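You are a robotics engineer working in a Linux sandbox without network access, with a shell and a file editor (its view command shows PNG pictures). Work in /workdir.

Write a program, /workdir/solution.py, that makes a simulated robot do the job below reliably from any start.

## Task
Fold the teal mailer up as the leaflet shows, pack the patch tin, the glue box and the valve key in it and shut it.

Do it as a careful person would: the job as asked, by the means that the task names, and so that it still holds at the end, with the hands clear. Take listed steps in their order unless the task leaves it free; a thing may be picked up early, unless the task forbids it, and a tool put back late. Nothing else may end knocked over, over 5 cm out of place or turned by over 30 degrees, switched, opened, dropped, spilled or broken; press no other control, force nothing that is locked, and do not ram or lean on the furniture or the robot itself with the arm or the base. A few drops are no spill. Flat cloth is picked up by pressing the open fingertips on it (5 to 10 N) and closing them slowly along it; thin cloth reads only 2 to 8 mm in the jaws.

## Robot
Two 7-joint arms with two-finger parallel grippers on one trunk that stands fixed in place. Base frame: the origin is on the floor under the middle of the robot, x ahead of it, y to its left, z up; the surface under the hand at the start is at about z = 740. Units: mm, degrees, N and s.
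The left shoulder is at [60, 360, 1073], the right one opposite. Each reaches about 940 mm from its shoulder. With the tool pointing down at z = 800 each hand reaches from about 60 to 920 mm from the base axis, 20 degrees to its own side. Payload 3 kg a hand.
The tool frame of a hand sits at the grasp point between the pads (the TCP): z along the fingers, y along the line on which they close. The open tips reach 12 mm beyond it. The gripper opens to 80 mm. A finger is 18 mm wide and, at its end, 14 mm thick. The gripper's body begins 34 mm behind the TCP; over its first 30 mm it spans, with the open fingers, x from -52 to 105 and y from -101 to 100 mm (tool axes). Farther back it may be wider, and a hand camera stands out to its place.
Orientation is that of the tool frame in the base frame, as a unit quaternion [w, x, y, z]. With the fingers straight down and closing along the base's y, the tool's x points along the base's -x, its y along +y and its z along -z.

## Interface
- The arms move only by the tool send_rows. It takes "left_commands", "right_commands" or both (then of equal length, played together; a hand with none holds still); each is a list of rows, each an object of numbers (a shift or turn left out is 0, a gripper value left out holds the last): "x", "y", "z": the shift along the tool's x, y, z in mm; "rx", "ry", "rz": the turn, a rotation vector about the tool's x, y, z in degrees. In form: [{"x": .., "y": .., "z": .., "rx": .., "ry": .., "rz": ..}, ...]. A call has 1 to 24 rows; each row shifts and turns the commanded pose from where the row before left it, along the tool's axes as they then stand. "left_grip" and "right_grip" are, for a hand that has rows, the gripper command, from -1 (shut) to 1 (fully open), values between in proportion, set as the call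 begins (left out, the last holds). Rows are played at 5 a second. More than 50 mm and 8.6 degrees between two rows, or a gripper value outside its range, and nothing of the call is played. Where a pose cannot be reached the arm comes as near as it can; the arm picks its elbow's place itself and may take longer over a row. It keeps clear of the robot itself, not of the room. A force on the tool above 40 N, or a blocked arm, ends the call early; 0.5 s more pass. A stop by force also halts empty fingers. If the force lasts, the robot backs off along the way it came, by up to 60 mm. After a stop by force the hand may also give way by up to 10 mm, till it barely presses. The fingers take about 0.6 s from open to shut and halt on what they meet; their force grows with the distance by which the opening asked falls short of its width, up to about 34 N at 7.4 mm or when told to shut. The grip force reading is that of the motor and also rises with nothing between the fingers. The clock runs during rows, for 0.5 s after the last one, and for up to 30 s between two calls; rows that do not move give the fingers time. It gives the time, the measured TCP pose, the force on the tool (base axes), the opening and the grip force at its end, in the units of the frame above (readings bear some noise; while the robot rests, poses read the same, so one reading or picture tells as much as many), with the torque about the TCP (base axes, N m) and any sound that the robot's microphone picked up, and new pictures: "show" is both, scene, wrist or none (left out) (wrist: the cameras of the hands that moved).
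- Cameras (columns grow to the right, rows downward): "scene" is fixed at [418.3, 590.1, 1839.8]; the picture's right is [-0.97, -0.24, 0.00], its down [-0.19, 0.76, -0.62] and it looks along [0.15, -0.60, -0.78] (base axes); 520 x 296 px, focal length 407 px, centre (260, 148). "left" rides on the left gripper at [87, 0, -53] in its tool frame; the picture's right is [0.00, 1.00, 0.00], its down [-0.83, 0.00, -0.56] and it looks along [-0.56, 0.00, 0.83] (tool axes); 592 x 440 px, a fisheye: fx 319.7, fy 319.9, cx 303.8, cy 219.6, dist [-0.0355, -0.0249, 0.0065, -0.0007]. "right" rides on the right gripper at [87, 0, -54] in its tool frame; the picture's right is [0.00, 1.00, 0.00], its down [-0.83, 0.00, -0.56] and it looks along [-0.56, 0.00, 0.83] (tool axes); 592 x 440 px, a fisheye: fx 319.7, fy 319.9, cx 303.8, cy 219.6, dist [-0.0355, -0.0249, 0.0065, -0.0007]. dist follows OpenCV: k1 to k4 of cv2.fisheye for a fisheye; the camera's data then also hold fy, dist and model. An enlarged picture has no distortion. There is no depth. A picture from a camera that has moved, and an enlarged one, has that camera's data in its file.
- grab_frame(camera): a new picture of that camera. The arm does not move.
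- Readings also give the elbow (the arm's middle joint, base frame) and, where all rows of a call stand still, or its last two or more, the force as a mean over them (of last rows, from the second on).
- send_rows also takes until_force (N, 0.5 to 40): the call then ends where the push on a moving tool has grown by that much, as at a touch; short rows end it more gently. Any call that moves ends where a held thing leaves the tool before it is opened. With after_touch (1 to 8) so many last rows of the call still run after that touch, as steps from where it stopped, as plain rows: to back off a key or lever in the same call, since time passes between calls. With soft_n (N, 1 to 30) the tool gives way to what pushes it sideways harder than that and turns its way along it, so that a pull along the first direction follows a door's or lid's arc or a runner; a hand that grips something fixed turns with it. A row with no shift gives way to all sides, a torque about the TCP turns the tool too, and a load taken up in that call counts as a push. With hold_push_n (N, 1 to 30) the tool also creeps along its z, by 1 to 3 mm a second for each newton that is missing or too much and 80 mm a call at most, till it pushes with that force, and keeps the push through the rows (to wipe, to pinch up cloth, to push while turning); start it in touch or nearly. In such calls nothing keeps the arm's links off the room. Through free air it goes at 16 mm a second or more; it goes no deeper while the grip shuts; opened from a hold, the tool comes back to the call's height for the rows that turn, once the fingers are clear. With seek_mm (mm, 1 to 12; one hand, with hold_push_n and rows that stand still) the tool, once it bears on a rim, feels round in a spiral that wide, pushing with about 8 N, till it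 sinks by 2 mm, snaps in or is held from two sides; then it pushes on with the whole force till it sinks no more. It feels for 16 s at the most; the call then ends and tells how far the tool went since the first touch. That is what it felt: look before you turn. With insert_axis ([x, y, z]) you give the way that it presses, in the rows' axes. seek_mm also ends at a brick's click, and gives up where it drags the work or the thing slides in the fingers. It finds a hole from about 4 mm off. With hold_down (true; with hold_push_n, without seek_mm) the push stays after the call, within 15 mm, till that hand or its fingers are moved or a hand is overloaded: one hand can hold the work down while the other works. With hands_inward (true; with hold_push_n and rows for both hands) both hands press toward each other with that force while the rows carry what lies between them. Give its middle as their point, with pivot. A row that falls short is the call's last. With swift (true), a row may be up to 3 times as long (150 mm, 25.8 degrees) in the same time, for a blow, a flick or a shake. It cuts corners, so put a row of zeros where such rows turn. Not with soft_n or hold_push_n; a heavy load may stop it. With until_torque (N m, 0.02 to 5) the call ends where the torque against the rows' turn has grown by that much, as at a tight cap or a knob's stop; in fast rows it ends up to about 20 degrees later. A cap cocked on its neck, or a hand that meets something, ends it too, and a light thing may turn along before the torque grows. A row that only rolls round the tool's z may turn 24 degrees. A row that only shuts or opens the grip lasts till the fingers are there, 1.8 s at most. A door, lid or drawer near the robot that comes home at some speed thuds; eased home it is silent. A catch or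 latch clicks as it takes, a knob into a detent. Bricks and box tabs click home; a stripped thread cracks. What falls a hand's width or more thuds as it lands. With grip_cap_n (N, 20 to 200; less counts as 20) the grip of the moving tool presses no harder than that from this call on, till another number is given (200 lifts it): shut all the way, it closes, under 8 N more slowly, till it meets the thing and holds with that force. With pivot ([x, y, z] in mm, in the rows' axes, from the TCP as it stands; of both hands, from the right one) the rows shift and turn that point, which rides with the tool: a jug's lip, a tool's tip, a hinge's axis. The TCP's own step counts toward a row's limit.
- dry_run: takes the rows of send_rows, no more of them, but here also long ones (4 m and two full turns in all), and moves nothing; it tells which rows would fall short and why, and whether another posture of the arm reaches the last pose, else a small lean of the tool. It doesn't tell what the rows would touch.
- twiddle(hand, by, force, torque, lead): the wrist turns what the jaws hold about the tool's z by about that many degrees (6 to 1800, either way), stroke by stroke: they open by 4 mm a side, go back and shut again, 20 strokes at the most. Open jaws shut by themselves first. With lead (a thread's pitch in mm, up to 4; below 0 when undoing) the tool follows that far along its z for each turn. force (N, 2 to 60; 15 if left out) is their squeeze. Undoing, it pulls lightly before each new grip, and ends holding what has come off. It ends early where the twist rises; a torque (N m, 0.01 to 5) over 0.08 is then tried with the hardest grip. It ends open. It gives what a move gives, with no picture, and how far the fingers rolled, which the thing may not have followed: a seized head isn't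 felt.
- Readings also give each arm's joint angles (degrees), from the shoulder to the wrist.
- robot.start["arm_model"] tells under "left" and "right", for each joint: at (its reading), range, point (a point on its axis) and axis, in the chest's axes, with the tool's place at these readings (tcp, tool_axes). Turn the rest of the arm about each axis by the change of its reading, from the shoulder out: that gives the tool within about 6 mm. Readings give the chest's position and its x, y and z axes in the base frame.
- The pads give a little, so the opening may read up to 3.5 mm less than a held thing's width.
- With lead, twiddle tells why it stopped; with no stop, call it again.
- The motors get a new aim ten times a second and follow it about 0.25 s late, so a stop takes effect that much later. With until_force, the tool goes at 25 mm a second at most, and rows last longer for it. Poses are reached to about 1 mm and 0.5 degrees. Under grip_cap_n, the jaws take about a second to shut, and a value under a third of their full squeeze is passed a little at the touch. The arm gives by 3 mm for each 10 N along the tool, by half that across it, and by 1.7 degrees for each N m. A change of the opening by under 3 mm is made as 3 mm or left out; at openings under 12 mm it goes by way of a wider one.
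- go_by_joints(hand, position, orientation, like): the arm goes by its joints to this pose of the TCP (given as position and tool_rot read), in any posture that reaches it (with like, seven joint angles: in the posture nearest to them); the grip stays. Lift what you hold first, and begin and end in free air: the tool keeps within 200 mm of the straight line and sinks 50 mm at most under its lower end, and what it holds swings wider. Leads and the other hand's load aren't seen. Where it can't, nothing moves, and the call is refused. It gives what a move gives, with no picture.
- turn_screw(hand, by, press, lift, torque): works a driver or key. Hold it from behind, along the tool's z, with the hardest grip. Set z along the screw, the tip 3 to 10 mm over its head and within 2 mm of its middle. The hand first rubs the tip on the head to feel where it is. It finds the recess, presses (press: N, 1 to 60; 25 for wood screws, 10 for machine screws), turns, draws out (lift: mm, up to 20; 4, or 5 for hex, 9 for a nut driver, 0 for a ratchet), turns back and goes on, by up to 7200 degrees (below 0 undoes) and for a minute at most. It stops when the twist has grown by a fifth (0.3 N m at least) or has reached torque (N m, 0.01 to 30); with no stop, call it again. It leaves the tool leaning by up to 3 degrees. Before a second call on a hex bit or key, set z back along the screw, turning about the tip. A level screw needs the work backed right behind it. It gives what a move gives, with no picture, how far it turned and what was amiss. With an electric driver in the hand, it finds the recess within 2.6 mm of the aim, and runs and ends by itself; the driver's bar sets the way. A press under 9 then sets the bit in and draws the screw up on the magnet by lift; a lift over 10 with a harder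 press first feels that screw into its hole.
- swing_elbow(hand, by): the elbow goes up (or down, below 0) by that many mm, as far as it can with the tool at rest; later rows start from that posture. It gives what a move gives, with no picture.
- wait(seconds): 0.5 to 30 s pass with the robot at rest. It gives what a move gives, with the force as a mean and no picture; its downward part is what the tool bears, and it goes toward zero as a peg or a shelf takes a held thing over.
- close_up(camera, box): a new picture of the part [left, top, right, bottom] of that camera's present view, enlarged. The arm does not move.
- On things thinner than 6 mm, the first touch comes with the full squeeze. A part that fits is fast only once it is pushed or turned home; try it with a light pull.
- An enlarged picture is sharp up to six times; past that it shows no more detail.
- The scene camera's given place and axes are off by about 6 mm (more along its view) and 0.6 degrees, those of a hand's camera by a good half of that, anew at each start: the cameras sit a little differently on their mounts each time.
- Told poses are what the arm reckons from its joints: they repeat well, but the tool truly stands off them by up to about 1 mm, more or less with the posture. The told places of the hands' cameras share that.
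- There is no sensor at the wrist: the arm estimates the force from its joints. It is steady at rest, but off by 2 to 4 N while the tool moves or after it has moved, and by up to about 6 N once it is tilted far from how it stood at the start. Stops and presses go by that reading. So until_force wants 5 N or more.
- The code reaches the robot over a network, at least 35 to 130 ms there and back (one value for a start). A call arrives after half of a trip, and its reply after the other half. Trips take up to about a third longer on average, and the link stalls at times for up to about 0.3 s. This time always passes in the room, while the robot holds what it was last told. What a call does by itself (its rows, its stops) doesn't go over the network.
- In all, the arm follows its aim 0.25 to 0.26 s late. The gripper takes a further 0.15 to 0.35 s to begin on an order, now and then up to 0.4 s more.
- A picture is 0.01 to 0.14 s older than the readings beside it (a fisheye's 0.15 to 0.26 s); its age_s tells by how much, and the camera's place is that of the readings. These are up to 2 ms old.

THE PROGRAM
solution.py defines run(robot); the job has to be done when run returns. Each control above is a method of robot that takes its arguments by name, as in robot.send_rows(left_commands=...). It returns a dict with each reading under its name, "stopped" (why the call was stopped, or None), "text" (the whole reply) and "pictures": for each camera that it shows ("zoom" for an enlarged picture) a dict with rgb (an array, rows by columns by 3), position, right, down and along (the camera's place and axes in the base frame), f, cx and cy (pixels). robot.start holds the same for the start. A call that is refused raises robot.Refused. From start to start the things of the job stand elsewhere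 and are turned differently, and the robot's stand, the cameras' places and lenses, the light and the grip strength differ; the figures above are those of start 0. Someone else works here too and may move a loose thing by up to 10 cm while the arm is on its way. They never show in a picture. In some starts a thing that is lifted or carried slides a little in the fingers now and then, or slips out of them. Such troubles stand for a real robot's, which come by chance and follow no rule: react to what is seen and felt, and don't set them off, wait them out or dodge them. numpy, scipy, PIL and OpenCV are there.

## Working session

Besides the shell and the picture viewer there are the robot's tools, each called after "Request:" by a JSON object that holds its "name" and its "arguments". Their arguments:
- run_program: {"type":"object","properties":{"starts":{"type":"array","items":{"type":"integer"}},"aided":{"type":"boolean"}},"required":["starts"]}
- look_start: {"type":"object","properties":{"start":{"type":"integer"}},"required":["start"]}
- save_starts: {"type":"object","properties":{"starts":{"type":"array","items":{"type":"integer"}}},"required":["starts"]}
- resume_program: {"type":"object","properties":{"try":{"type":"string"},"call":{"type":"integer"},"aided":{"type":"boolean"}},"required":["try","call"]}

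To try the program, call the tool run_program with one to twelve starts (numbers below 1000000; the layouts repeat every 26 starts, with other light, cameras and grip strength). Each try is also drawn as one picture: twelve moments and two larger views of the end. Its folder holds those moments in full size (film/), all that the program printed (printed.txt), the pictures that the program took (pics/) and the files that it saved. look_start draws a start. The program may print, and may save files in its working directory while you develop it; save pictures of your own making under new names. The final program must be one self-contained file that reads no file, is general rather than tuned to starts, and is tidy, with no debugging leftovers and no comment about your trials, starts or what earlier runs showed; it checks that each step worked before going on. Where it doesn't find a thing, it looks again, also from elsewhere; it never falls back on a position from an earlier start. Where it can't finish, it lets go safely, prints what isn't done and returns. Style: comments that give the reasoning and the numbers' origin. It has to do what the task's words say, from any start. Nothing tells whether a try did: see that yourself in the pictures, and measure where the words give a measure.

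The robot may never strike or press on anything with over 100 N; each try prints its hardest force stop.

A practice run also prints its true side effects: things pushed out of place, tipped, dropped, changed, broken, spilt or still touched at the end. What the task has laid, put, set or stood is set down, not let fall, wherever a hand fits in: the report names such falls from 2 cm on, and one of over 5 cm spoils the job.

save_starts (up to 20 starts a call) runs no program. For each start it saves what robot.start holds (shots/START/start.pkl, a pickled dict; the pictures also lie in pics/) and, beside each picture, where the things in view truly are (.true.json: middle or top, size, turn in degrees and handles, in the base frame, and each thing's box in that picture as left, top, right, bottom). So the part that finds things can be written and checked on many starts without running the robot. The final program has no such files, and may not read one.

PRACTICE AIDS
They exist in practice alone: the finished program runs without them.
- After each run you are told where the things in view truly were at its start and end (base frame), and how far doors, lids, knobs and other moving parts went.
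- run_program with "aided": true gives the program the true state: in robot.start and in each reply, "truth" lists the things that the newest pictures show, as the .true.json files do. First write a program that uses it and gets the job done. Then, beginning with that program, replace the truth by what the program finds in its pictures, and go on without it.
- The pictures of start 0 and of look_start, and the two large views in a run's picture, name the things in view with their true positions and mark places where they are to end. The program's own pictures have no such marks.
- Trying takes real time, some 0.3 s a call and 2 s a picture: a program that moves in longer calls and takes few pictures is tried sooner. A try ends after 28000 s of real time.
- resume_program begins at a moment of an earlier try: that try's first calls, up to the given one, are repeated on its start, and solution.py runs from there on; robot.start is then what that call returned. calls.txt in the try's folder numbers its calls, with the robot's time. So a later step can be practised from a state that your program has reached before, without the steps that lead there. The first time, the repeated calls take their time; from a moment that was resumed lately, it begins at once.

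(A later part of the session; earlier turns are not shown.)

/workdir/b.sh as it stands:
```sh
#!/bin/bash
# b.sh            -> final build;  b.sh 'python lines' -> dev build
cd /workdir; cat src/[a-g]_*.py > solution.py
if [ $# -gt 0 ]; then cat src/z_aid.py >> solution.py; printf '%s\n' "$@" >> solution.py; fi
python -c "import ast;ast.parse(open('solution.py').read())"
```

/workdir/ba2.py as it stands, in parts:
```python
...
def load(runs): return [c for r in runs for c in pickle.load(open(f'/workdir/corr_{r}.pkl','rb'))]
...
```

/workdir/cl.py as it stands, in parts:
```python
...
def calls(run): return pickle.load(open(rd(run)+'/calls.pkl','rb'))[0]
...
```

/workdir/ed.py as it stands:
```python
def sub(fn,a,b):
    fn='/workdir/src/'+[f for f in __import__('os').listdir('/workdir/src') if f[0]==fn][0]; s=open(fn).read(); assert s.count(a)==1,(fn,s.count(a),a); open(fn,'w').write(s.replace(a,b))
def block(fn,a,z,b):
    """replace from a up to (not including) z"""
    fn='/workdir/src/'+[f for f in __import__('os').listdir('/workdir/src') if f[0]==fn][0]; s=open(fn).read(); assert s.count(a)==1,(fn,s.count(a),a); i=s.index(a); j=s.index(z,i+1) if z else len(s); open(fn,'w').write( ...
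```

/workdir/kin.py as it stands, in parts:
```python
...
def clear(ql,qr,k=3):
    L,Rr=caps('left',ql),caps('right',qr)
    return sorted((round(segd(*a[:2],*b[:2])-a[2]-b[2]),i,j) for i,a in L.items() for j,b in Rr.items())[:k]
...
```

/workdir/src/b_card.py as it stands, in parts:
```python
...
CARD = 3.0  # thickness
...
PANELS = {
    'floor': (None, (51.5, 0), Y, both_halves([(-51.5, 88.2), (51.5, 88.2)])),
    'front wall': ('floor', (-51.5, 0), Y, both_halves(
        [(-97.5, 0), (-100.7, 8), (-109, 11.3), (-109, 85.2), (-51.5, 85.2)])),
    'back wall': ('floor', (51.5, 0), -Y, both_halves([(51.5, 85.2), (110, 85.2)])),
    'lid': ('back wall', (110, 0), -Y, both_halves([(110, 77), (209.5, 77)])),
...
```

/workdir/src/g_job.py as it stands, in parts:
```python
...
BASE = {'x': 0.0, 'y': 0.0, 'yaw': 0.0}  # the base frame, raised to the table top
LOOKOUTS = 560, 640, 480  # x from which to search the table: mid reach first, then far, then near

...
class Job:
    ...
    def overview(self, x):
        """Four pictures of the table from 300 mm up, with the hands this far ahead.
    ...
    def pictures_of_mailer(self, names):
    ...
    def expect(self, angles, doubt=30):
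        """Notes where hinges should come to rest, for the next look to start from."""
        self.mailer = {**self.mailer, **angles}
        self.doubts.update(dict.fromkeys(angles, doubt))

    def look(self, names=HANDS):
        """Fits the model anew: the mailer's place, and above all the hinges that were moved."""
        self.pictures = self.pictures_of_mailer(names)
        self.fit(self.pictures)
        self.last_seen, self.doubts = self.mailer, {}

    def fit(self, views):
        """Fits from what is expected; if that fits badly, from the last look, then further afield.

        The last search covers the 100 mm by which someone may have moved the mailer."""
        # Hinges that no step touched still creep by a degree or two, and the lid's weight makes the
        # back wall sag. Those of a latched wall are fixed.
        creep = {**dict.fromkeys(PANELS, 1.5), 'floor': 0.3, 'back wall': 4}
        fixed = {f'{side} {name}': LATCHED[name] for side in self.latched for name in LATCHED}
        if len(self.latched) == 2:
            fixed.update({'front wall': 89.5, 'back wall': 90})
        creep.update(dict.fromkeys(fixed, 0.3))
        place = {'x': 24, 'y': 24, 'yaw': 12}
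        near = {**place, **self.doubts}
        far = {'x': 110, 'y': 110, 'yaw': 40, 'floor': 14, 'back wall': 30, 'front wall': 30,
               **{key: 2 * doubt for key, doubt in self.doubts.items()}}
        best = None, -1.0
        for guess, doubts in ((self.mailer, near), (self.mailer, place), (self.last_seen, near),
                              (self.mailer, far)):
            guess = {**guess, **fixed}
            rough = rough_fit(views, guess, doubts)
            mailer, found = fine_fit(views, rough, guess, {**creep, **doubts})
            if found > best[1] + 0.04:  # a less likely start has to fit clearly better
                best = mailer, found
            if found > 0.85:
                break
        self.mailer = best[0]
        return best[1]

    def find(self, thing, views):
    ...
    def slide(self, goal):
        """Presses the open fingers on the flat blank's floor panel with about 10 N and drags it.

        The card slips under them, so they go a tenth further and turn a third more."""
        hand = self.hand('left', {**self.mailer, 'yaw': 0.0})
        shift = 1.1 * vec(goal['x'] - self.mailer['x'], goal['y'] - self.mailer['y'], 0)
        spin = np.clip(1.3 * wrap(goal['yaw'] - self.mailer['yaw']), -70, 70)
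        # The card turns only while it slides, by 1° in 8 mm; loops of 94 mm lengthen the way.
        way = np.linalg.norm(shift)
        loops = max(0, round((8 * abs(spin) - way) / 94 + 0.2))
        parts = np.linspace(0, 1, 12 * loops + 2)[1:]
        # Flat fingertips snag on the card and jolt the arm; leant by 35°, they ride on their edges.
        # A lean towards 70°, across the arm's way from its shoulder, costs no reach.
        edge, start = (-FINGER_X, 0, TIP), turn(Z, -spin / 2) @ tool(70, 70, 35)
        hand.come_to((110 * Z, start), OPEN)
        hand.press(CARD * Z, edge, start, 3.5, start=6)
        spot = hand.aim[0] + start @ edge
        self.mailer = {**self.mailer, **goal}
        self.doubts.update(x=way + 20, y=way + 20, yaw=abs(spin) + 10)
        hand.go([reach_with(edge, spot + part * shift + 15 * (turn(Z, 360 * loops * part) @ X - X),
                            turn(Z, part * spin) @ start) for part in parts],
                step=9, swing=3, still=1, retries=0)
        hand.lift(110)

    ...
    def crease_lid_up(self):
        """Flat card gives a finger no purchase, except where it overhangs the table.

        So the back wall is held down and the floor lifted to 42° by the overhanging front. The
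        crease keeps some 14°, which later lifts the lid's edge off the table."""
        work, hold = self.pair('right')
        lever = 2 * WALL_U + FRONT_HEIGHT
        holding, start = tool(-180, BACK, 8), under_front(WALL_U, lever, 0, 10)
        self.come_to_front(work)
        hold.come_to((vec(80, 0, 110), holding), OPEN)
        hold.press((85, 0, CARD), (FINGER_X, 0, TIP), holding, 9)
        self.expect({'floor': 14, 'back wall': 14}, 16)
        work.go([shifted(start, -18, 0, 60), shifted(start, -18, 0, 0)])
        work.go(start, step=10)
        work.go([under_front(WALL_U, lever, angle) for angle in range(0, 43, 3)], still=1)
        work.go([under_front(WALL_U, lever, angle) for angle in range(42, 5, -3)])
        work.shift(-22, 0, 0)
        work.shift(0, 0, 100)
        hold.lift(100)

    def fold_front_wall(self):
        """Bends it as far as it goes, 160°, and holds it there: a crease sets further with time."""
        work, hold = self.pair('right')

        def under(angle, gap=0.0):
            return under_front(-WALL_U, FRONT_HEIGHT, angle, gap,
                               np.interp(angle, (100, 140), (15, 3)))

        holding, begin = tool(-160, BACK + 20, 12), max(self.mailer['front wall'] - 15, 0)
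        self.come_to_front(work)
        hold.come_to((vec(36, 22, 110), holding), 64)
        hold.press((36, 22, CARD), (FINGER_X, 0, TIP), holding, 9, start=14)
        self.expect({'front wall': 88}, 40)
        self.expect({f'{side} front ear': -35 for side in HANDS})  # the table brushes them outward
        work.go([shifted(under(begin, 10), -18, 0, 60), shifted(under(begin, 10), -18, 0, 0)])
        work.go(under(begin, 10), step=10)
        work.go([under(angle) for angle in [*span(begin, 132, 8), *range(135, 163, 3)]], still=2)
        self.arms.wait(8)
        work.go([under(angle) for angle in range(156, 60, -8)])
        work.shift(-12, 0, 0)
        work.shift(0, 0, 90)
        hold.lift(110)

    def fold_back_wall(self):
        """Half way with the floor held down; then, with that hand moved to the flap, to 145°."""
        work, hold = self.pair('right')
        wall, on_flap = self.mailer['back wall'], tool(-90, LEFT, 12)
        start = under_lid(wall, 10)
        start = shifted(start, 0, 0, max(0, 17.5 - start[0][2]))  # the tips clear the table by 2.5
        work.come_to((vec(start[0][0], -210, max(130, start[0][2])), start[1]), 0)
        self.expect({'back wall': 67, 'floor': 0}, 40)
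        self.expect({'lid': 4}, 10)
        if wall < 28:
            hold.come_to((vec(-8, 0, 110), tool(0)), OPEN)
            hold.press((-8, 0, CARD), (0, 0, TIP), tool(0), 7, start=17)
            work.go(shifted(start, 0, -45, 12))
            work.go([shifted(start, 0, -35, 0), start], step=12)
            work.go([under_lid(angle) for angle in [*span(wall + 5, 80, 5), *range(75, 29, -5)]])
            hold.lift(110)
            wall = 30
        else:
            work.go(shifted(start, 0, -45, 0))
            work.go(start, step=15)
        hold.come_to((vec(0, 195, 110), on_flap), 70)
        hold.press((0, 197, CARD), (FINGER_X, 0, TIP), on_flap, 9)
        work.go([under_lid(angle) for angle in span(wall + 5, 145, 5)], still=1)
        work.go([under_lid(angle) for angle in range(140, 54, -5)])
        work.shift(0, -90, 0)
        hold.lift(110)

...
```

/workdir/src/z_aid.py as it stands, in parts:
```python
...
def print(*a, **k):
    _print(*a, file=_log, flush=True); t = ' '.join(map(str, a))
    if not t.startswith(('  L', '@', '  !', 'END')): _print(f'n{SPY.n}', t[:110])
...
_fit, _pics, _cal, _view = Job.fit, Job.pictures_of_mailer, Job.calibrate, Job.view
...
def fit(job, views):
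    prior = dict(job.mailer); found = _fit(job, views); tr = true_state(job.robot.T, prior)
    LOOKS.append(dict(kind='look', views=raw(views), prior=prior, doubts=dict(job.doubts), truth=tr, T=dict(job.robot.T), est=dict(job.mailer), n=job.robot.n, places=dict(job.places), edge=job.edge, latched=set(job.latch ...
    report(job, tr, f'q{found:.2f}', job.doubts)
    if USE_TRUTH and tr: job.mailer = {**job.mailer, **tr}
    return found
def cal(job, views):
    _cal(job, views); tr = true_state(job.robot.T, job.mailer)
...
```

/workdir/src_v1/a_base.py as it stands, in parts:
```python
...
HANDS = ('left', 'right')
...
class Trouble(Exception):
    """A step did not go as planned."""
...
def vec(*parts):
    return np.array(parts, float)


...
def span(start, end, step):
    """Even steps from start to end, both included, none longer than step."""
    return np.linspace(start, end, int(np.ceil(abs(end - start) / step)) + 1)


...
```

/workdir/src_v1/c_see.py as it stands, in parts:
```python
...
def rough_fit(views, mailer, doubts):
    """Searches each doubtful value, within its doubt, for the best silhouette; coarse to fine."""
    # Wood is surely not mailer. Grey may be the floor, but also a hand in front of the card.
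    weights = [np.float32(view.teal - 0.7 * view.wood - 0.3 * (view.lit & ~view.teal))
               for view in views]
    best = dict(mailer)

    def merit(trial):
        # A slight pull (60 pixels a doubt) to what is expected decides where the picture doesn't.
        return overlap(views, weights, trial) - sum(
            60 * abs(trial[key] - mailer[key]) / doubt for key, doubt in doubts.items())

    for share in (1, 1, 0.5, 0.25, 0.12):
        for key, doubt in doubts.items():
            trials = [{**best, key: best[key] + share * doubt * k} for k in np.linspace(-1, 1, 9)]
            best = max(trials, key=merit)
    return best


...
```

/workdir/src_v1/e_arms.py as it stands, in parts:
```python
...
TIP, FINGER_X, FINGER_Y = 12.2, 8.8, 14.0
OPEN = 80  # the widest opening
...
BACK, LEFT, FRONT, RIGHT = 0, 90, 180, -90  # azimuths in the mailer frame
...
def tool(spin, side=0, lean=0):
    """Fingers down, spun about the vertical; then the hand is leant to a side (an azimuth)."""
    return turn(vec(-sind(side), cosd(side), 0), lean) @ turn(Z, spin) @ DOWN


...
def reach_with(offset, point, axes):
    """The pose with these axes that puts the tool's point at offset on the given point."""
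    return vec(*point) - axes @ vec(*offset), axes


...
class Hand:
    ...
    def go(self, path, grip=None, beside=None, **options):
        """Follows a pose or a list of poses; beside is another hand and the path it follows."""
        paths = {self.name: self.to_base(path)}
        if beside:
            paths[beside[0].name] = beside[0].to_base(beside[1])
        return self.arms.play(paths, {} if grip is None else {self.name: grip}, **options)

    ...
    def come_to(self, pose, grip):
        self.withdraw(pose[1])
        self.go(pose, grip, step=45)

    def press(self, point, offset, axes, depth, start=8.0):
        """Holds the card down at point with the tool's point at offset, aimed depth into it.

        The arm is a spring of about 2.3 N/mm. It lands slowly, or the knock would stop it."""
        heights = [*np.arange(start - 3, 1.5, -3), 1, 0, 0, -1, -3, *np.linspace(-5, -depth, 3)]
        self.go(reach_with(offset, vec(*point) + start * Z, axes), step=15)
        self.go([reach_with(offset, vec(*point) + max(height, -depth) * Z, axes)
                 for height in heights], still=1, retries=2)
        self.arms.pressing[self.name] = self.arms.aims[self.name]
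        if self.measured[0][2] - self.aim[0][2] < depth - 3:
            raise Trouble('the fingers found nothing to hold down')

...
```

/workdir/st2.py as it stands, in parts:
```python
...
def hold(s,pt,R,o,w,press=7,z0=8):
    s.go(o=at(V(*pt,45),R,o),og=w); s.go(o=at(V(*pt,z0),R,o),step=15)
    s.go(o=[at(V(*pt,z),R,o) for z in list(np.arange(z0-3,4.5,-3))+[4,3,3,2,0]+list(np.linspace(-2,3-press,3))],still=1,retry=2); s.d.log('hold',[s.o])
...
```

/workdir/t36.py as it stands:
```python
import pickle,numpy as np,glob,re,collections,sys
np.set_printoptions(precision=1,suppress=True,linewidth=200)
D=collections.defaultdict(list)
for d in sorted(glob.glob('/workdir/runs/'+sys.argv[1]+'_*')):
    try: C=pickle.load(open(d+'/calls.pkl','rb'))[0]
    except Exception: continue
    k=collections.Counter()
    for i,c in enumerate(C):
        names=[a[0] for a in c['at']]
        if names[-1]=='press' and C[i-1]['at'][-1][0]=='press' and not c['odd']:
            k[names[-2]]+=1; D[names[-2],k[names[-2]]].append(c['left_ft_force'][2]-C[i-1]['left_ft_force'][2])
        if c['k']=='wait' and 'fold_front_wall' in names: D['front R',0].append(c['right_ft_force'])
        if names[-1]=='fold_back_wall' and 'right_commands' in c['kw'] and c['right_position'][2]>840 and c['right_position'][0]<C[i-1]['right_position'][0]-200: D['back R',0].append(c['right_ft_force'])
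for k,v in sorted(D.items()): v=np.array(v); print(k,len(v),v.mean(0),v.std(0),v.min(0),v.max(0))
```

```bash
cd /workdir && cat > /tmp/e.py <<'EOF'
import sys; sys.path.insert(0,'/workdir')
from ed import *
sub('g',"""        self.fit(self.pictures)
        self.last_seen""","""        seen = self.fit(self.pictures)
        if not seen and names == HANDS:  # with both hands free, it can be sought from above
            self.pictures = self.overview(LOOKOUTS[0])
            seen = self.fit(self.pictures)
        if not seen:
            raise Trouble('the mailer is not to be seen')
        self.last_seen""")
sub('g',"""        self.mailer = best[0]
        return best[1]
""","""        if best[1] < 0.3:  # even the shut mailer shows half of the edges that the model expects
            return False
        self.mailer = best[0]
        return True
""")
sub('g',"tool(-180, BACK, 8), under_front","tool(-180, BACK, 12), under_front")
sub('g',"hold.press((85, 0, CARD), (FINGER_X, 0, TIP), holding, 9)","hold.press((85, 0, CARD), (FINGER_X, 0, TIP), holding, HOLD)")
sub('g',"holding, 9, start=14)","holding, FIRM_HOLD, start=14)")
sub('g',"""            hold.come_to((vec(-8, 0, 110), tool(0)), OPEN)
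            hold.press((-8, 0, CARD), (0, 0, TIP), tool(0), 7, start=17)
""","""            on_floor = tool(0, LEFT, 20)  # between the walls the hand can only lean sideways
            hold.come_to((vec(-8, -20, 110), on_floor), OPEN)
            hold.press((-8, 30, CARD), (0, OPEN / 2 + FINGER_Y, TIP), on_floor, HOLD, start=17)
""")
sub('g',"on_flap, 9)","on_flap, FIRM_HOLD)")
sub('g',"""        # Flat fingertips snag on the card and jolt the arm; leant by 35°, they ride on their edges.
        # A lean towards 70°, across the arm's way from its shoulder, costs no reach.
""","""        # The fingertips ride on their edges. A lean towards 70°, across the line from the shoulder,
        # costs no reach.
""")
sub('g',"hand.press(CARD * Z, edge, start, 3.5, start=6)","hand.press(CARD * Z, edge, start, SLIDE, start=6)")
sub('g',"""LOOKOUTS = 560""","""# How deep a press on the card is aimed, for about 9 N, 10 N and 13 N; the last is for folds that
# also push the card sideways. Under harder presses, or flat fingertips, the force can jump.
SLIDE, HOLD, FIRM_HOLD = 3.5, 4.5, 5.5
LOOKOUTS = 560""")
block('e',"        heights = [*np.arange(start - 3","        self.go(reach_with(offset, vec(*point) + start","        heights = [*np.arange(start - 3, 1.5, -3), 1, 0, 0, *span(-1, -depth, 1.5)]\n")
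sub('e',"""        self.go([reach_with(offset, vec(*point) + max(height, -depth) * Z, axes)
                 for height in heights], still=1, retries=2)""","""        self.go([reach_with(offset, vec(*point) + height * Z, axes) for height in heights],
                still=1, retries=2)""")
sub('e',"< depth - 3:","< depth / 4:")
sub('z',"""    prior = dict(job.mailer); found = _fit(job, views); tr""","""    prior = dict(job.mailer); QS.clear(); seen = _fit(job, views); found = max(QS); tr""")
sub('z',"""    return found
def cal""","""    return seen
QS, _fine = [], fine_fit
def fine_fit(*a, **k): o = _fine(*a, **k); QS.append(o[1]); return o
def cal""")
EOF
python /tmp/e.py && sed -n '/^def span/,/^def shifted/p' src/a_base.py | head -4 && python - <<'EOF'
import pickle,glob,numpy as np
# lag seen in the slide presses (depth 3.5)
for d in sorted(glob.glob('/workdir/runs/08[12]_*')):
    C=pickle.load(open(d+'/calls.pkl','rb'))[0]; o=[]
    for i,c in enumerate(C):
        if c['at'][-1][0]=='press' and c['at'][-2][0]=='slide' and C[i-1]['at'][-1][0]=='press': o.append(round(float(9.5-(C[i-1]['left_position'][2]-c['left_position'][2])),1))
    print(d[-11:],o)
EOF
```

```text
def span(start, end, step):
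    """Even steps from start to end, both included, none longer than step."""
    return np.linspace(start, end, int(np.ceil(abs(end - start) / step)) + 1)

081_start12 [3.9, 3.9, 3.3]
081_start19 [3.9, 3.3, 3.1, 2.8]
081_start21 [3.8, 2.8, 2.4]
081_start22 [3.3, 3.6, 3.8]
/081_start3 [2.6, 3.4, 2.9]
/081_start9 [3.0, 3.8, 3.5]
082_start14 [2.9, 3.4, 3.7]
082_start16 [4.4]
082_start24 [3.9, 3.8, 3.6]
```

```bash
cd /workdir && sed -i 's#< depth / 4:#< depth / 3:#' src/e_arms.py && ./b.sh "STOP_AFTER='push_in'"
```

```text
(no output)
```

Request:
{"name": "run_program", "arguments": {"starts": [24,20,5,10], "aided": true}}

```text
start 24: the program ran to its end; ended at 439 s after 222 calls; force stops 0; side effects: none; picture: runs/085_start24/film.png
truly, at the start (base frame, mm): teal mailer middle [496.0, -48.0, 742.0], turned -115.0 degrees; patch tin middle [456.0, 175.0, 748.0], turned 81.0 degrees; teal mailer inside top [500.0, -49.0, 743.0], turned -115.0 degrees; glue box middle [509.0, -456.0, 748.0], turned 37.0 degrees; valve key middle [571.0, -349.0, 748.0], turned -155.0 degrees; teal mailer left wall top middle [559.0, 89.0, 742.0], turned to -0.0 degrees (shut 90.0, open 0.0); teal mailer left inner wall middle [572.0, 117.0, 742.0], turned to -0.0 degrees (shut 90.0, open 0.0); teal mailer left outer wall middle [545.0, 59.0, 742.0], turned to 0.0 degrees (shut 90.0, open 0.0); teal mailer left front ear middle [469.0, 83.0, 742.0], turned to 0.0 degrees (shut 90.0, open 0.0); teal mailer left back ear middle [613.0, 17.0, 741.0], turned to 0.0 degrees (shut 90.0, open 0.0); teal mailer front wall middle [423.0, -14.0, 742.0], turned to -0.0 degrees (shut 90.0, open 0.0); teal mailer left lid wing middle [682.0, -25.0, 741.0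], turned to 0.0 degrees (shut 90.0, open 0.0); teal mailer back wall middle [570.0, -81.0, 741.0], turned to -0.0 degrees (shut 90.0, open 0.0); teal mailer right inner wall middle [421.0, -213.0, 742.0], turned to -0.0 degrees (shut 90.0, open 0.0); teal mailer right back ear middle [523.0, -178.0, 741.0], turned to -0.0 degrees (shut 90.0, open 0.0); teal mailer lid middle [641.0, -114.0, 741.0], turned to 0.0 degrees (shut 90.0, open 0.0)
truly, at the end (base frame, mm): teal mailer middle [580.0, -1.0, 742.0], turned -90.0 degrees; patch tin middle [411.0, 344.0, 748.0], turned 81.0 degrees; teal mailer inside top [584.0, -1.0, 743.0], turned -90.0 degrees; glue box middle [509.0, -456.0, 748.0], turned 37.0 degrees; valve key middle [654.0, -396.0, 748.0], turned -142.0 degrees; teal mailer right inner wall middle [581.0, -182.0, 741.0], turned to 0.0 degrees (shut 90.0, open 0.0); teal mailer left inner wall middle [580.0, 181.0, 742.0], turned to 0.1 degrees (shut 90.0, open 0.0); teal mailer right wall top middle [581.0, -150.0, 741.0], turned to 0.0 degrees (shut 90.0, open 0.0); teal mailer left wall top middle [580.0, 149.0, 742.0], turned to -0.1 degrees (shut 90.0, open 0.0); teal mailer right front ear middle [523.0, -108.0, 769.0], turned to -10.5 degrees (shut 90.0, open 0.0); teal mailer left front ear middle [523.0, 106.0, 769.0], turned to -10.5 degrees (shut 90.0, open 0.0); teal mailer right lid wing middle [691.0, -99.0, 833.0], turned to -0.2 degrees (shut 90.0, open 0.0); teal mailer left lid wing middle [690.0, 98.0, 833.0], turned to 0.0 degrees (shut 90.0, open 0.0); teal mailer right outer wall middle [581.0, -118.0, 742.0], turned to -0.0 degrees (shut 90.0, open 0.0); teal mailer left outer wall middle [580.0, 117.0, 742.0], turned to 0.1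 degrees (shut 90.0, open 0.0); teal mailer right back ear middle [647.0, -108.0, 765.0], turned to -1.3 degrees (shut 90.0, open 0.0)
truly, parts that move: teal mailer left wall top turns from 90 (shut) to 0 (open) degrees: -0 at the start, -0.1 to 1.6 on the way, -0.1 at the end; teal mailer left inner wall turns from 90 (shut) to 0 (open) degrees: -0 at the start, -0 to 0.5 on the way, 0.1 at the end; teal mailer left outer wall turns from 90 (shut) to 0 (open) degrees: 0 at the start, 0 to 3.9 on the way, 0.1 at the end; teal mailer left front ear turns from 90 (shut) to 0 (open) degrees: 0 at the start, -24.6 to 0.1 on the way, -10.5 at the end; teal mailer left back ear turns from 90 (shut) to 0 (open) degrees: 0 at the start, -5.3 to 0 on the way, -1.4 at the end; teal mailer front wall turns from 90 (shut) to 0 (open) degrees: -0 at the start, -0 to 145.2 on the way, 86 at the end; teal mailer left lid wing turns from 90 (shut) to 0 (open) degrees: 0 at the start, 0 to 0 on the way, 0 at the end; teal mailer back wall turns from 90 (shut) to 0 (open) degrees: -0 at the start, -0 to 67.4 on the way, 57.7 at the end
n38 While trying to set the valve key aside: the fingers closed to 0.0 mm

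start 20: the program ran to its end; ended at 467 s after 238 calls; force stops 4, the hardest at 66 N; side effects: none; picture: runs/085_start20/film.png
truly, at the start (base frame, mm): teal mailer middle [611.0, -97.0, 742.0], turned -103.0 degrees; patch tin middle [688.0, 248.0, 748.0], turned -17.0 degrees; teal mailer inside top [615.0, -98.0, 743.0], turned -103.0 degrees; glue box middle [668.0, -336.0, 748.0], turned -2.0 degrees; valve key middle [842.0, -316.0, 748.0], turned -76.0 degrees; teal mailer right inner wall middle [570.0, -274.0, 742.0], turned to -0.0 degrees (shut 90.0, open 0.0); teal mailer right front ear middle [510.0, -184.0, 742.0], turned to 0.0 degrees (shut 90.0, open 0.0); teal mailer right wall top middle [577.0, -243.0, 742.0], turned to -0.0 degrees (shut 90.0, open 0.0); teal mailer right outer wall middle [585.0, -212.0, 742.0], turned to 0.0 degrees (shut 90.0, open 0.0); teal mailer right back ear middle [664.0, -220.0, 741.0], turned to -0.0 degrees (shut 90.0, open 0.0); teal mailer front wall middle [533.0, -79.0, 742.0], turned to -0.0 degrees (shut 90.0, open 0.0); teal mailer left inner wall middle [652.0, 79.0, 742.0], turned to -0.0 degrees (shut 90.0, open 0.0); teal mailer left front ear middle [559.0, 25.0, 742.0], turned to 0.0 degrees (shut 90.0, open 0.0); teal mailer left wall top middle [645.0, 49.0, 742.0], turned to -0.0 degrees (shut 90.0, open 0.0); teal mailer left outer wall middle [638.0, 17.0, 742.0], turned to 0.0 degrees (shut 90.0, open 0.0); teal mailer back wall middle [690.0, -115.0, 741.0], turned to -0.0 degrees (shut 90.0, open 0.0)
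truly, at the end (base frame, mm): teal mailer middle [730.0, -94.0, 741.0], turned -93.0 degrees; patch tin middle [766.0, 264.0, 748.0], turned -17.0 degrees; teal mailer inside top [734.0, -94.0, 743.0], turned -93.0 degrees; glue box middle [661.0, -420.0, 748.0], turned -2.0 degrees; valve key middle [842.0, -316.0, 748.0], turned -76.0 degrees; teal mailer right inner wall middle [721.0, -275.0, 742.0], turned to -0.1 degrees (shut 90.0, open 0.0); teal mailer left inner wall middle [738.0, 87.0, 742.0], turned to 0.3 degrees (shut 90.0, open 0.0); teal mailer right wall top middle [723.0, -244.0, 742.0], turned to -0.1 degrees (shut 90.0, open 0.0); teal mailer left front ear middle [680.0, 16.0, 769.0], turned to 1.4 degrees (shut 90.0, open 0.0); teal mailer left wall top middle [737.0, 56.0, 742.0], turned to -0.3 degrees (shut 90.0, open 0.0); teal mailer right front ear middle [669.0, -199.0, 769.0], turned to -0.9 degrees (shut 90.0, open 0.0); teal mailer right outer wall middle [724.0, -211.0, 742.0], turned to 0.2 degrees (shut 90.0, open 0.0); teal mailer left outer wall middle [735.0, 23.0, 742.0], turned to 0.0 degrees (shut 90.0, open 0.0); teal mailer right lid wing middle [857.0, -198.0, 814.0], turned to 0.2 degrees (shut 90.0, open 0.0); teal mailer right back ear middle [797.0, -205.0, 760.0], turned to -0.2 degrees (shut 90.0, open 0.0); teal mailer left back ear middle [807.0, 10.0, 760.0], turned to -0.0 degrees (shut 90.0, open 0.0)
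truly, parts that move: teal mailer right inner wall turns from 90 (shut) to 0 (open) degrees: -0 at the start, -0.1 to -0 on the way, -0.1 at the end; teal mailer right front ear turns from 90 (shut) to 0 (open) degrees: 0 at the start, -8.3 to 0 on the way, -0.9 at the end; teal mailer right wall top turns from 90 (shut) to 0 (open) degrees: -0 at the start, -0.1 to -0 on the way, -0.1 at the end; teal mailer right outer wall turns from 90 (shut) to 0 (open) degrees: 0 at the start, 0 to 0.3 on the way, 0.2 at the end; teal mailer right back ear turns from 90 (shut) to 0 (open) degrees: -0 at the start, -1.2 to -0 on the way, -0.2 at the end; teal mailer front wall turns from 90 (shut) to 0 (open) degrees: -0 at the start, -0 to 138.8 on the way, 82 at the end; teal mailer left inner wall turns from 90 (shut) to 0 (open) degrees: -0 at the start, -0 to 0.6 on the way, 0.3 at the end; teal mailer left front ear turns from 90 (shut) to 0 (open) degrees: 0 at the start, -8.3 to 1.5 on the way, 1.4 at the end
n201 While trying to push the mailer in: stopped in row 8 (left hand): the force on the tool passed its limit at 43
n214 While trying to push the mailer in: stopped in row 10 (left hand): the force on the tool passed its limit at 5
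n216 While drawing the left hand back: a pose is out of reach
n228 While trying to push the mailer in: the left hand holds 0.0 mm, not 3.0 mm
n238 Stopped: could not push the mailer in. Not done: folding the walls, packing the three things, shutting the lid

start 5: the program ran to its end; ended at 384 s after 198 calls; force stops 0; side effects: none; picture: runs/085_start5/film.png
truly, at the start (base frame, mm): teal mailer middle [574.0, -62.0, 742.0], turned -88.0 degrees; patch tin middle [713.0, 197.0, 748.0], turned -168.0 degrees; teal mailer inside top [578.0, -62.0, 743.0], turned -88.0 degrees; glue box middle [794.0, -274.0, 748.0], turned -123.0 degrees; valve key middle [699.0, -385.0, 748.0], turned -101.0 degrees; teal mailer right inner wall middle [582.0, -243.0, 742.0], turned to -0.0 degrees (shut 90.0, open 0.0); teal mailer left inner wall middle [566.0, 119.0, 742.0], turned to -0.0 degrees (shut 90.0, open 0.0); teal mailer left wall top middle [568.0, 88.0, 742.0], turned to -0.0 degrees (shut 90.0, open 0.0); teal mailer right wall top middle [580.0, -212.0, 742.0], turned to -0.0 degrees (shut 90.0, open 0.0); teal mailer right front ear middle [500.0, -173.0, 742.0], turned to 0.0 degrees (shut 90.0, open 0.0); teal mailer left outer wall middle [569.0, 55.0, 742.0], turned to 0.0 degrees (shut 90.0, open 0.0); teal mailer right outer wall middle [579.0, -179.0, 742.0], turned to 0.0 degrees (shut 90.0, open 0.0); teal mailer left front ear middle [490.0, 42.0, 742.0], turned to 0.0 degrees (shut 90.0, open 0.0); teal mailer left back ear middle [648.0, 49.0, 741.0], turned to 0.0 degrees (shut 90.0, open 0.0); teal mailer right back ear middle [658.0, -166.0, 742.0], turned to -0.0 degrees (shut 90.0, open 0.0); teal mailer left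 lid wing middle [729.0, 43.0, 741.0], turned to 0.0 degrees (shut 90.0, open 0.0)
truly, at the end (base frame, mm): teal mailer middle [579.0, -1.0, 741.0], turned -90.0 degrees; patch tin middle [766.0, 244.0, 748.0], turned -168.0 degrees; teal mailer inside top [583.0, -1.0, 743.0], turned -90.0 degrees; glue box middle [794.0, -274.0, 748.0], turned -123.0 degrees; valve key middle [626.0, -409.0, 748.0], turned -101.0 degrees; teal mailer right inner wall middle [579.0, -182.0, 742.0], turned to -0.0 degrees (shut 90.0, open 0.0); teal mailer left inner wall middle [580.0, 180.0, 742.0], turned to 0.1 degrees (shut 90.0, open 0.0); teal mailer right lid wing middle [678.0, -99.0, 839.0], turned to -0.2 degrees (shut 90.0, open 0.0); teal mailer left lid wing middle [678.0, 97.0, 839.0], turned to 0.1 degrees (shut 90.0, open 0.0); teal mailer right wall top middle [579.0, -151.0, 742.0], turned to -0.0 degrees (shut 90.0, open 0.0); teal mailer left wall top middle [580.0, 149.0, 742.0], turned to -0.1 degrees (shut 90.0, open 0.0); teal mailer right front ear middle [522.0, -108.0, 769.0], turned to -10.2 degrees (shut 90.0, open 0.0); teal mailer left front ear middle [522.0, 106.0, 769.0], turned to -10.2 degrees (shut 90.0, open 0.0); teal mailer right outer wall middle [579.0, -118.0, 742.0], turned to 0.0 degrees (shut 90.0, open 0.0); teal mailer left outer wall middle [580.0, 117.0, 742.0], turned to 0.3 degrees (shut 90.0, open 0.0); teal mailer right back ear middle [643.0, -108.0, 766.0], turned to -1.2 degrees (shut 90.0, open 0.0)
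truly, parts that move: teal mailer right inner wall turns from 90 (shut) to 0 (open) degrees: -0 at the start, -0 to -0 on the way, -0 at the end; teal mailer left inner wall turns from 90 (shut) to 0 (open) degrees: -0 at the start, -0 to 0.1 on the way, 0.1 at the end; teal mailer left wall top turns from 90 (shut) to 0 (open) degrees: -0 at the start, -0.1 to 1 on the way, -0.1 at the end; teal mailer right wall top turns from 90 (shut) to 0 (open) degrees: -0 at the start, -0 to -0 on the way, -0 at the end; teal mailer right front ear turns from 90 (shut) to 0 (open) degrees: 0 at the start, -24.2 to 0 on the way, -10.2 at the end; teal mailer left outer wall turns from 90 (shut) to 0 (open) degrees: 0 at the start, 0 to 4.5 on the way, 0.3 at the end; teal mailer right outer wall turns from 90 (shut) to 0 (open) degrees: 0 at the start, 0 to 0.3 on the way, 0 at the end; teal mailer left front ear turns from 90 (shut) to 0 (open) degrees: 0 at the start, -24.2 to 0 on the way, -10.2 at the end

start 10: the program ran to its end; ended at 480 s after 247 calls; force stops 0; side effects: none; picture: runs/085_start10/film.png
truly, at the start (base frame, mm): teal mailer middle [589.0, -3.0, 742.0], turned -71.0 degrees; patch tin middle [596.0, 318.0, 748.0], turned -133.0 degrees; teal mailer inside top [593.0, -2.0, 743.0], turned -71.0 degrees; glue box middle [510.0, -316.0, 748.0], turned -150.0 degrees; valve key middle [701.0, -302.0, 748.0], turned 60.0 degrees; teal mailer left inner wall middle [529.0, 168.0, 742.0], turned to -0.0 degrees (shut 90.0, open 0.0); teal mailer left back ear middle [628.0, 125.0, 741.0], turned to 0.0 degrees (shut 90.0, open 0.0); teal mailer left lid wing middle [707.0, 143.0, 741.0], turned to 0.0 degrees (shut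 90.0, open 0.0); teal mailer left wall top middle [539.0, 138.0, 742.0], turned to -0.0 degrees (shut 90.0, open 0.0); teal mailer right inner wall middle [650.0, -174.0, 742.0], turned to -0.0 degrees (shut 90.0, open 0.0); teal mailer left outer wall middle [550.0, 108.0, 742.0], turned to 0.0 degrees (shut 90.0, open 0.0); teal mailer right wall top middle [639.0, -144.0, 742.0], turned to -0.0 degrees (shut 90.0, open 0.0); teal mailer right front ear middle [551.0, -131.0, 742.0], turned to 0.0 degrees (shut 90.0, open 0.0); teal mailer right outer wall middle [628.0, -114.0, 742.0], turned to 0.0 degrees (shut 90.0, open 0.0); teal mailer lid middle [740.0, 50.0, 741.0], turned to 0.0 degrees (shut 90.0, open 0.0); teal mailer left front ear middle [479.0, 72.0, 742.0], turned to 0.0 degrees (shut 90.0, open 0.0)
truly, at the end (base frame, mm): teal mailer middle [581.0, -1.0, 741.0], turned -90.0 degrees; patch tin middle [595.0, 395.0, 748.0], turned -133.0 degrees; teal mailer inside top [585.0, -1.0, 743.0], turned -90.0 degrees; glue box middle [510.0, -415.0, 748.0], turned -150.0 degrees; valve key middle [769.0, -331.0, 748.0], turned 59.0 degrees; teal mailer right inner wall middle [580.0, -182.0, 742.0], turned to -0.0 degrees (shut 90.0, open 0.0); teal mailer left inner wall middle [581.0, 180.0, 742.0], turned to 0.0 degrees (shut 90.0, open 0.0); teal mailer right lid wing middle [683.0, -99.0, 837.0], turned to 0.2 degrees (shut 90.0, open 0.0); teal mailer right wall top middle [580.0, -151.0, 742.0], turned to -0.0 degrees (shut 90.0, open 0.0); teal mailer left lid wing middle [683.0, 97.0, 837.0], turned to 0.0 degrees (shut 90.0, open 0.0); teal mailer left wall top middle [581.0, 149.0, 742.0], turned to -0.0 degrees (shut 90.0, open 0.0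); teal mailer right front ear middle [525.0, -108.0, 769.0], turned to -1.0 degrees (shut 90.0, open 0.0); teal mailer left front ear middle [525.0, 107.0, 769.0], turned to -0.9 degrees (shut 90.0, open 0.0); teal mailer right outer wall middle [580.0, -118.0, 742.0], turned to 0.0 degrees (shut 90.0, open 0.0); teal mailer left outer wall middle [581.0, 117.0, 742.0], turned to 0.2 degrees (shut 90.0, open 0.0); teal mailer right back ear middle [645.0, -108.0, 766.0], turned to -1.2 degrees (shut 90.0, open 0.0)
truly, parts that move: teal mailer left inner wall turns from 90 (shut) to 0 (open) degrees: -0 at the start, -0 to 0.8 on the way, 0 at the end; teal mailer left back ear turns from 90 (shut) to 0 (open) degrees: 0 at the start, -4.5 to 0 on the way, -1.4 at the end; teal mailer left lid wing turns from 90 (shut) to 0 (open) degrees: 0 at the start, 0 to 0 on the way, 0 at the end; teal mailer left wall top turns from 90 (shut) to 0 (open) degrees: -0 at the start, -0.1 to 2.6 on the way, -0 at the end; teal mailer right inner wall turns from 90 (shut) to 0 (open) degrees: -0 at the start, -0 to -0 on the way, -0 at the end; teal mailer left outer wall turns from 90 (shut) to 0 (open) degrees: 0 at the start, 0 to 2.8 on the way, 0.2 at the end; teal mailer right wall top turns from 90 (shut) to 0 (open) degrees: -0 at the start, -0 to -0 on the way, -0 at the end; teal mailer right front ear turns from 90 (shut) to 0 (open) degrees: 0 at the start, -8.7 to 0 on the way, -1 at the end
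```

```bash
cd /workdir && for d in runs/085_*; do echo == $d; grep -B1 -A30 "@ crease" $d/log.txt | grep -v "^@\|^END" | cut -c1-150; done; python t36.py 085
```

```text
== runs/085_start10
  L17 n156 q0.97 (482,12,3) err [-0.6  0.4  0. ] 
  L18 n178 q0.98 (483,11,3) err [-0.4  0.   0.1] tip=12(+0) B~12
  L19 n202 q0.87 (499,11,11) err [-1.1  0.3 -0.2] F=82(+43) lfe=-1(-5) rfe=-1(-3)
  L20 n231 q0.86 (497,11,11) err [-0.2  0.8  0. ] tip=0(+0) lid=1(+1) B~67
  L21 n247 q0.97 (581,-1,-0) err [-0.3  0.6  0.1] 
== runs/085_start20
  L13 n122 q0.98 (581,-4,-4) err [ 0.3 -0.4 -0.2] 
  L14 n144 q0.98 (581,-4,-4) err [-0.1 -0.7 -0.2] tip=12(+0) B~12
  L15 n168 q0.92 (597,-6,4) err [-0.6 -0.2 -0.2] F=82(+59) lfe=-1(-11) rfe=-1(-13)
  L16 n197 q0.79 (595,-6,5) err [ 0.5 -0.   0. ] tip=0(+1) F=82(+70) lid=1(+1) lfe=-1(-11) rfe=-1(-12) B~68
  ! 200 hold_front_wall:1411 stopped in row 5 (left hand): passed its limit at 49 N
  ! 201 hold_front_wall:1411 stopped in row 8 (left hand): passed its limit at 43 N
While trying to push the mailer in: stopped in row 8 (left hand): the force on the tool passed its limit at 43 N (the readings are from after the stop
  L17 n210 q0.83 (620,-16,1) err [ 0.3 -0.3 -0.1] F=82(+66) lfe=-1(-12) rfe=-1(-12)
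  ! 213 hold_front_wall:1411 stopped in row 6 (left hand): passed its limit at 66 N
  ! 214 hold_front_wall:1411 stopped in row 10 (left hand): passed its limit at 55 N
While trying to push the mailer in: stopped in row 10 (left hand): the force on the tool passed its limit at 55 N (the readings are from after the sto
  ! 216 let_go:1292 left hand out of reach: row 4 (row 4: the arm is stretched; short by 14.0 mm and 0.0 degrees)
While drawing the left hand back: a pose is out of reach
  L18 n223 q0.56 (724,-92,-1) err [ 0.4  0.1 -0.5] tip=0(+19) F=81(-33) B=41(+18) lfe=2(-16) rfe=-1(-14)
While trying to push the mailer in: the left hand holds 0.0 mm, not 3.0 mm
  L19 n238 q0.75 (730,-94,-3) err [ 0.3 -0.2 -0.1] lfe=1(-15) rfe=-1(-14)
Stopped: could not push the mailer in. Not done: folding the walls, packing the three things, shutting the lid.
== runs/085_start24
  L13 n131 q0.98 (434,35,-4) err [-0.4  0.5  0.2] 
  L14 n153 q0.98 (435,35,-4) err [-0.8  0.3  0.1] tip=12(+0) B~12
  L15 n177 q0.86 (445,32,2) err [-0.2  0.6  0.1] F=86(-0) lfe=-10(-25) rfe=-10(-25)
  L16 n206 q0.76 (442,33,2) err [-0.5  0.2 -0. ] tip=0(+0) lid=1(+1) lfe=-10(-25) rfe=-10(-25) B~67
  L17 n222 q0.78 (580,-1,0) err [ 0.2  0.6 -0.2] F=86(+56) lfe=-10(-24) rfe=-10(-25)
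== runs/085_start5
  L12 n108 q0.97 (532,-3,-0) err [-0.  -0.3  0.1] 
  L13 n130 q0.97 (533,-3,-0) err [-0.5 -0.5 -0.1] tip=12(+0) B~11
  L14 n154 q0.97 (543,-5,5) err [-0.2 -0.6  0.2] F=86(+0) lfe=-10(+1) rfe=-10(+1)
  L15 n183 q0.88 (538,-4,5) err [ 0.1 -0.1  0.2] tip=0(+0) lid=1(+1) B~67
  L16 n198 q0.92 (579,-1,0) err [ 0.3 -0.3 -0.1] 
('back R', 0) 4 [ 2.7 -1.9  1.5] [1.1 1.4 0.9] [ 1.1 -3.8  0.1] [ 4.1 -0.1  2.4]
('crease_lid_up', 1) 4 9.325 1.85522909636519 6.5 11.7
('fold_back_wall', 1) 4 7.675000000000001 0.5673402858955109 7.1000000000000005 8.5
('fold_back_wall', 2) 4 13.549999999999999 0.9759610647971565 11.9 14.4
('fold_front_wall', 1) 4 11.425 1.125555418449043 9.5 12.299999999999999
('front R', 0) 4 [-0.3  1.9 15.2] [1.1 0.4 1.4] [-2.   1.4 13.7] [ 0.8  2.5 16.7]
('slide', 1) 4 7.35 1.4637281168304446 6.0 9.6
('slide', 2) 4 8.675 1.5642490210960658 7.1 11.0
('slide', 3) 3 7.699999999999999 0.5354126134736337 6.999999999999999 8.299999999999999
('slide', 4) 1 10.700000000000001 0.0 10.700000000000001 10.700000000000001
```

```bash
cd /workdir && sed -n '/^def fine_fit/,/^def find_blank/p' src/c_see.py | head -50; grep -l "looks.pkl" t*.py | tr '\n' ' '; cat t30.py | head -40; nproc
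```

```text
def fine_fit(views, mailer, expected, doubts, calibrate=False):
    """Draws the model's edges onto those of the pictures, by robust Gauss-Newton steps.

    The doubts are standard deviations about the expected values. With calibrate, the cameras'
    mounts are fitted too. Gives the mailer and the share of its edges found within 1.5 pixels."""
    mailer, keys = dict(mailer), list(doubts)
    mounts = {view.camera: view.mount for view in views} if calibrate else {}
    # The told place of a hand's camera is off by about 3.5 mm and 0.35 degrees.
    spread = np.r_[[doubts[key] for key in keys], ([3.5] * 3 + [0.35] * 3) * len(mounts)]
    for reach in (12, 12, 8, 6, 4, 3, 3):  # pixels; the search narrows as the fit closes in
        offsets, slopes = [], []
        for view in views:
            offset, by_key, by_mount = edge_equations(view, mailer, keys, reach)
            offsets.append(offset)
            slopes.append(np.hstack([by_key] + [by_mount * (camera == view.camera)
                                                for camera in mounts]))
        offsets, slopes = np.concatenate(offsets), np.vstack(slopes)
        count, found = len(offsets), ~np.isnan(offsets)
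        offsets, slopes = offsets[found], slopes[found]
        pull = np.concatenate([[expected[key] - mailer[key] for key in keys]]
                              + [-mount for mount in mounts.values()])
        change = np.zeros(len(spread))
        for _ in range(4):
            # Neighbouring samples share the model's errors, so each counts as good to 1.5 pixels.
            weight = 1 / (1 + ((offsets - slopes @ change) / (0.3 * reach)) ** 2) / 1.5 ** 2
            change = np.linalg.solve((slopes.T * weight) @ slopes + np.diag(spread ** -2.0),
                                     (slopes.T * weight) @ offsets + pull / spread ** 2)
        for key, step in zip(keys, change):
            mailer[key] += step
        for mount, step in zip(mounts.values(), change[len(keys):].reshape(-1, 6)):
            mount += step
        for view in views:
            view.place()
    return mailer, np.sum(abs(offsets - slopes @ change) < 1.5) / max(count, 1)


def lid_by_print(views, mailer):
    """The angle of a lid that is nearly shut, or None.

    Its edges are then teal on teal. But both cameras see its white print, and their pictures agree
    only on the lid's true plane, where they correlate by 0.9 or so."""
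    face = np.stack(np.meshgrid(span(LID_CREASE + 10, TUCK_CREASE - 10, 1), span(-65, 65, 1), 0),
                    axis=-1)[:, :, 0]

    def agreement(lid):
        axes, origin = world_placements({**mailer, 'back wall': 91, 'lid': lid})['lid']
        points = face @ axes.T + origin
        laid = [view.sample(view.colour[..., 0], view.project(points)) for view in views]
        detail = [cv2.GaussianBlur(image, (0, 0), 1.5) - cv2.GaussianBlur(image, (0, 0), 8)
                  for image in laid]
t33.py exec(open('/workdir/lib.py').read())
import sys
for r in sys.argv[1:]:
    print(r)
    for i,l in enumerate(looks(r)):
        if l['kind']=='look' and len(l['latched'])==2:
            t=l['truth'] or l['est']; o=[]
            for n in ('glue box','valve key','patch tin'):
                T=l['T'].get(n)
                if T and T['centre'][2]>750: p=(vec(*T['centre'])-vec(t['x'],t['y'],0))@turn(Z,t['yaw']); o.append(f"{n[:3]} {p[0]:.0f},{p[1]:.0f},{wrap(T['yaw']-t['yaw'],180):.0f}")
            print('  ',i,' | '.join(o))
2
```

```bash
cd /workdir && cat lib.py; cat > /tmp/e.py <<'EOF'
import sys; sys.path.insert(0,'/workdir')
from ed import *
block('g',"        seen = self.fit(self.pictures)\n        if not seen and","        self.last_seen, self.doubts = self.mailer, {}","""        if not self.fit(self.pictures):
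            # With both hands free, it can be sought from above, and then be looked at once more.
            if names != HANDS or not self.fit(self.overview(LOOKOUTS[0])):
                raise Trouble('the mailer is not to be seen')
            self.pictures = self.pictures_of_mailer(names)
""")
sub('g',"""        self.expect({'front wall': 88}, 40)
        self.expect({f'{side} front ear': -35 for side in HANDS})  # the table brushes them outward
""","""        self.expect({f'{side} front ear': -25 for side in HANDS})  # the flaps brush them outward
        self.expect({'front wall': 88}, 40)
""")
sub('g',"holding, FIRM_HOLD, start=14)","holding, 9, start=14)  # against a 7 N push")
sub('g',"on_flap, FIRM_HOLD)","on_flap, 5.5)")
sub('g',"holding, HOLD)","holding, 4.5)")
sub('g',"on_floor, HOLD,","on_floor, 4.5,")
sub('g',"start, SLIDE,","start, 3.5,")
block('g',"# How deep a press on the card","LOOKOUTS = 560","")
block('e',"        The arm is a spring of about 2.3","        heights = [",'''        The arm is a spring of about 2.3 N/mm. It lands slowly, or the knock would stop it. Under a
        hard press or flat fingertips the force can jump, so each hold leans, and goes only as deep
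        as it needs to keep the card from slipping."""
''')
sub('c',"""            trials = [{**best, key: best[key] + share * doubt * k} for k in np.linspace(-1, 1, 9)]
            best = max(trials, key=merit)
""","""            values = best[key] + share * doubt * np.linspace(-1, 1, 9)
            if key in PANELS:  # even pressed flat, a crease springs back to less than this
                values = np.minimum(values, 110)
            best = max(({**best, key: value} for value in values), key=merit)
""")
EOF
python /tmp/e.py; ./b.sh; sed -n '/^def lid_by_print/,/^def [a-z]/p' src/c_see.py | tail -14
```

```text
from rdp import rd
import glob,json,pickle,time
for f in ('a_base','b_card','c_see'): exec(compile(open(f'/workdir/src/{f}.py').read(),f,'exec'))
from PIL import Image
np.set_printoptions(precision=2,suppress=True,linewidth=200)
def overlay(view,mailer,scale=2,crop=True):
    placed=world_placements(mailer); panel,pts,nrm,line=visible_edges(view,placed); px=view.project(pts); off=edge_offsets(view,px,nrm,line,4)
    im=cv2.resize(view.picture['rgb'],None,fx=scale,fy=scale,interpolation=cv2.INTER_CUBIC); im=np.uint8(255*(im/255.)**.7)
    for p,o,l in zip(px,off,line):
        c=(255,0,0) if not abs(o)<1.5 else (255,255,0) if l else (255,255,255)
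        cv2.circle(im,tuple(np.int32(((p+.5)*scale-.5)*8)),8,c,-1,cv2.LINE_AA,3)
    if crop and len(px):
        lo=np.maximum(np.int32(px.min(0)-20)*scale,0); hi=np.int32(px.max(0)+20)*scale; im=im[lo[1]:hi[1],lo[0]:hi[0]]
    return im
def sheet(ims,cols,fn='/workdir/pics/m.png'):
    H=max(i.shape[0] for i in ims); W=max(i.shape[1] for i in ims); M=np.zeros((H*((len(ims)+cols-1)//cols),W*cols,3),np.uint8)
    for k,i in enumerate(ims): M[k//cols*H:k//cols*H+i.shape[0],k%cols*W:k%cols*W+i.shape[1]]=i
    Image.fromarray(M).save(fn)
exec(compile(open('/workdir/src/d_things.py').read(),'d','exec'))
def looks(run): return pickle.load(open(rd(run)+'/looks.pkl','rb'))
def mkviews(raw):
    o=[]
    for cam,pic,png,mount in raw:
        p={**pic,'rgb':cv2.imdecode(png,1)}; o.append(View(cam,p,mount.copy(),wood_colour(p)))
    return o
        for yaw in yaws:
            shape = self.stencil(polygons, yaw, half)
            border = cv2.dilate(shape, cv2.getStructuringElement(cv2.MORPH_ELLIPSE, (reach, reach)))
            border -= shape
            inner, outer = (cv2.filter2D(image, -1, np.float32(part / part.sum()),
                                         borderType=cv2.BORDER_CONSTANT)
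                            for image, part in ((figure, shape), (ground, border)))
            scores = inner * outer
            peak = np.unravel_index(np.argmax(scores), scores.shape)
            best = max(best, (float(scores[peak]), *self.points[peak], yaw))
        return best


def find_blank(views):
```

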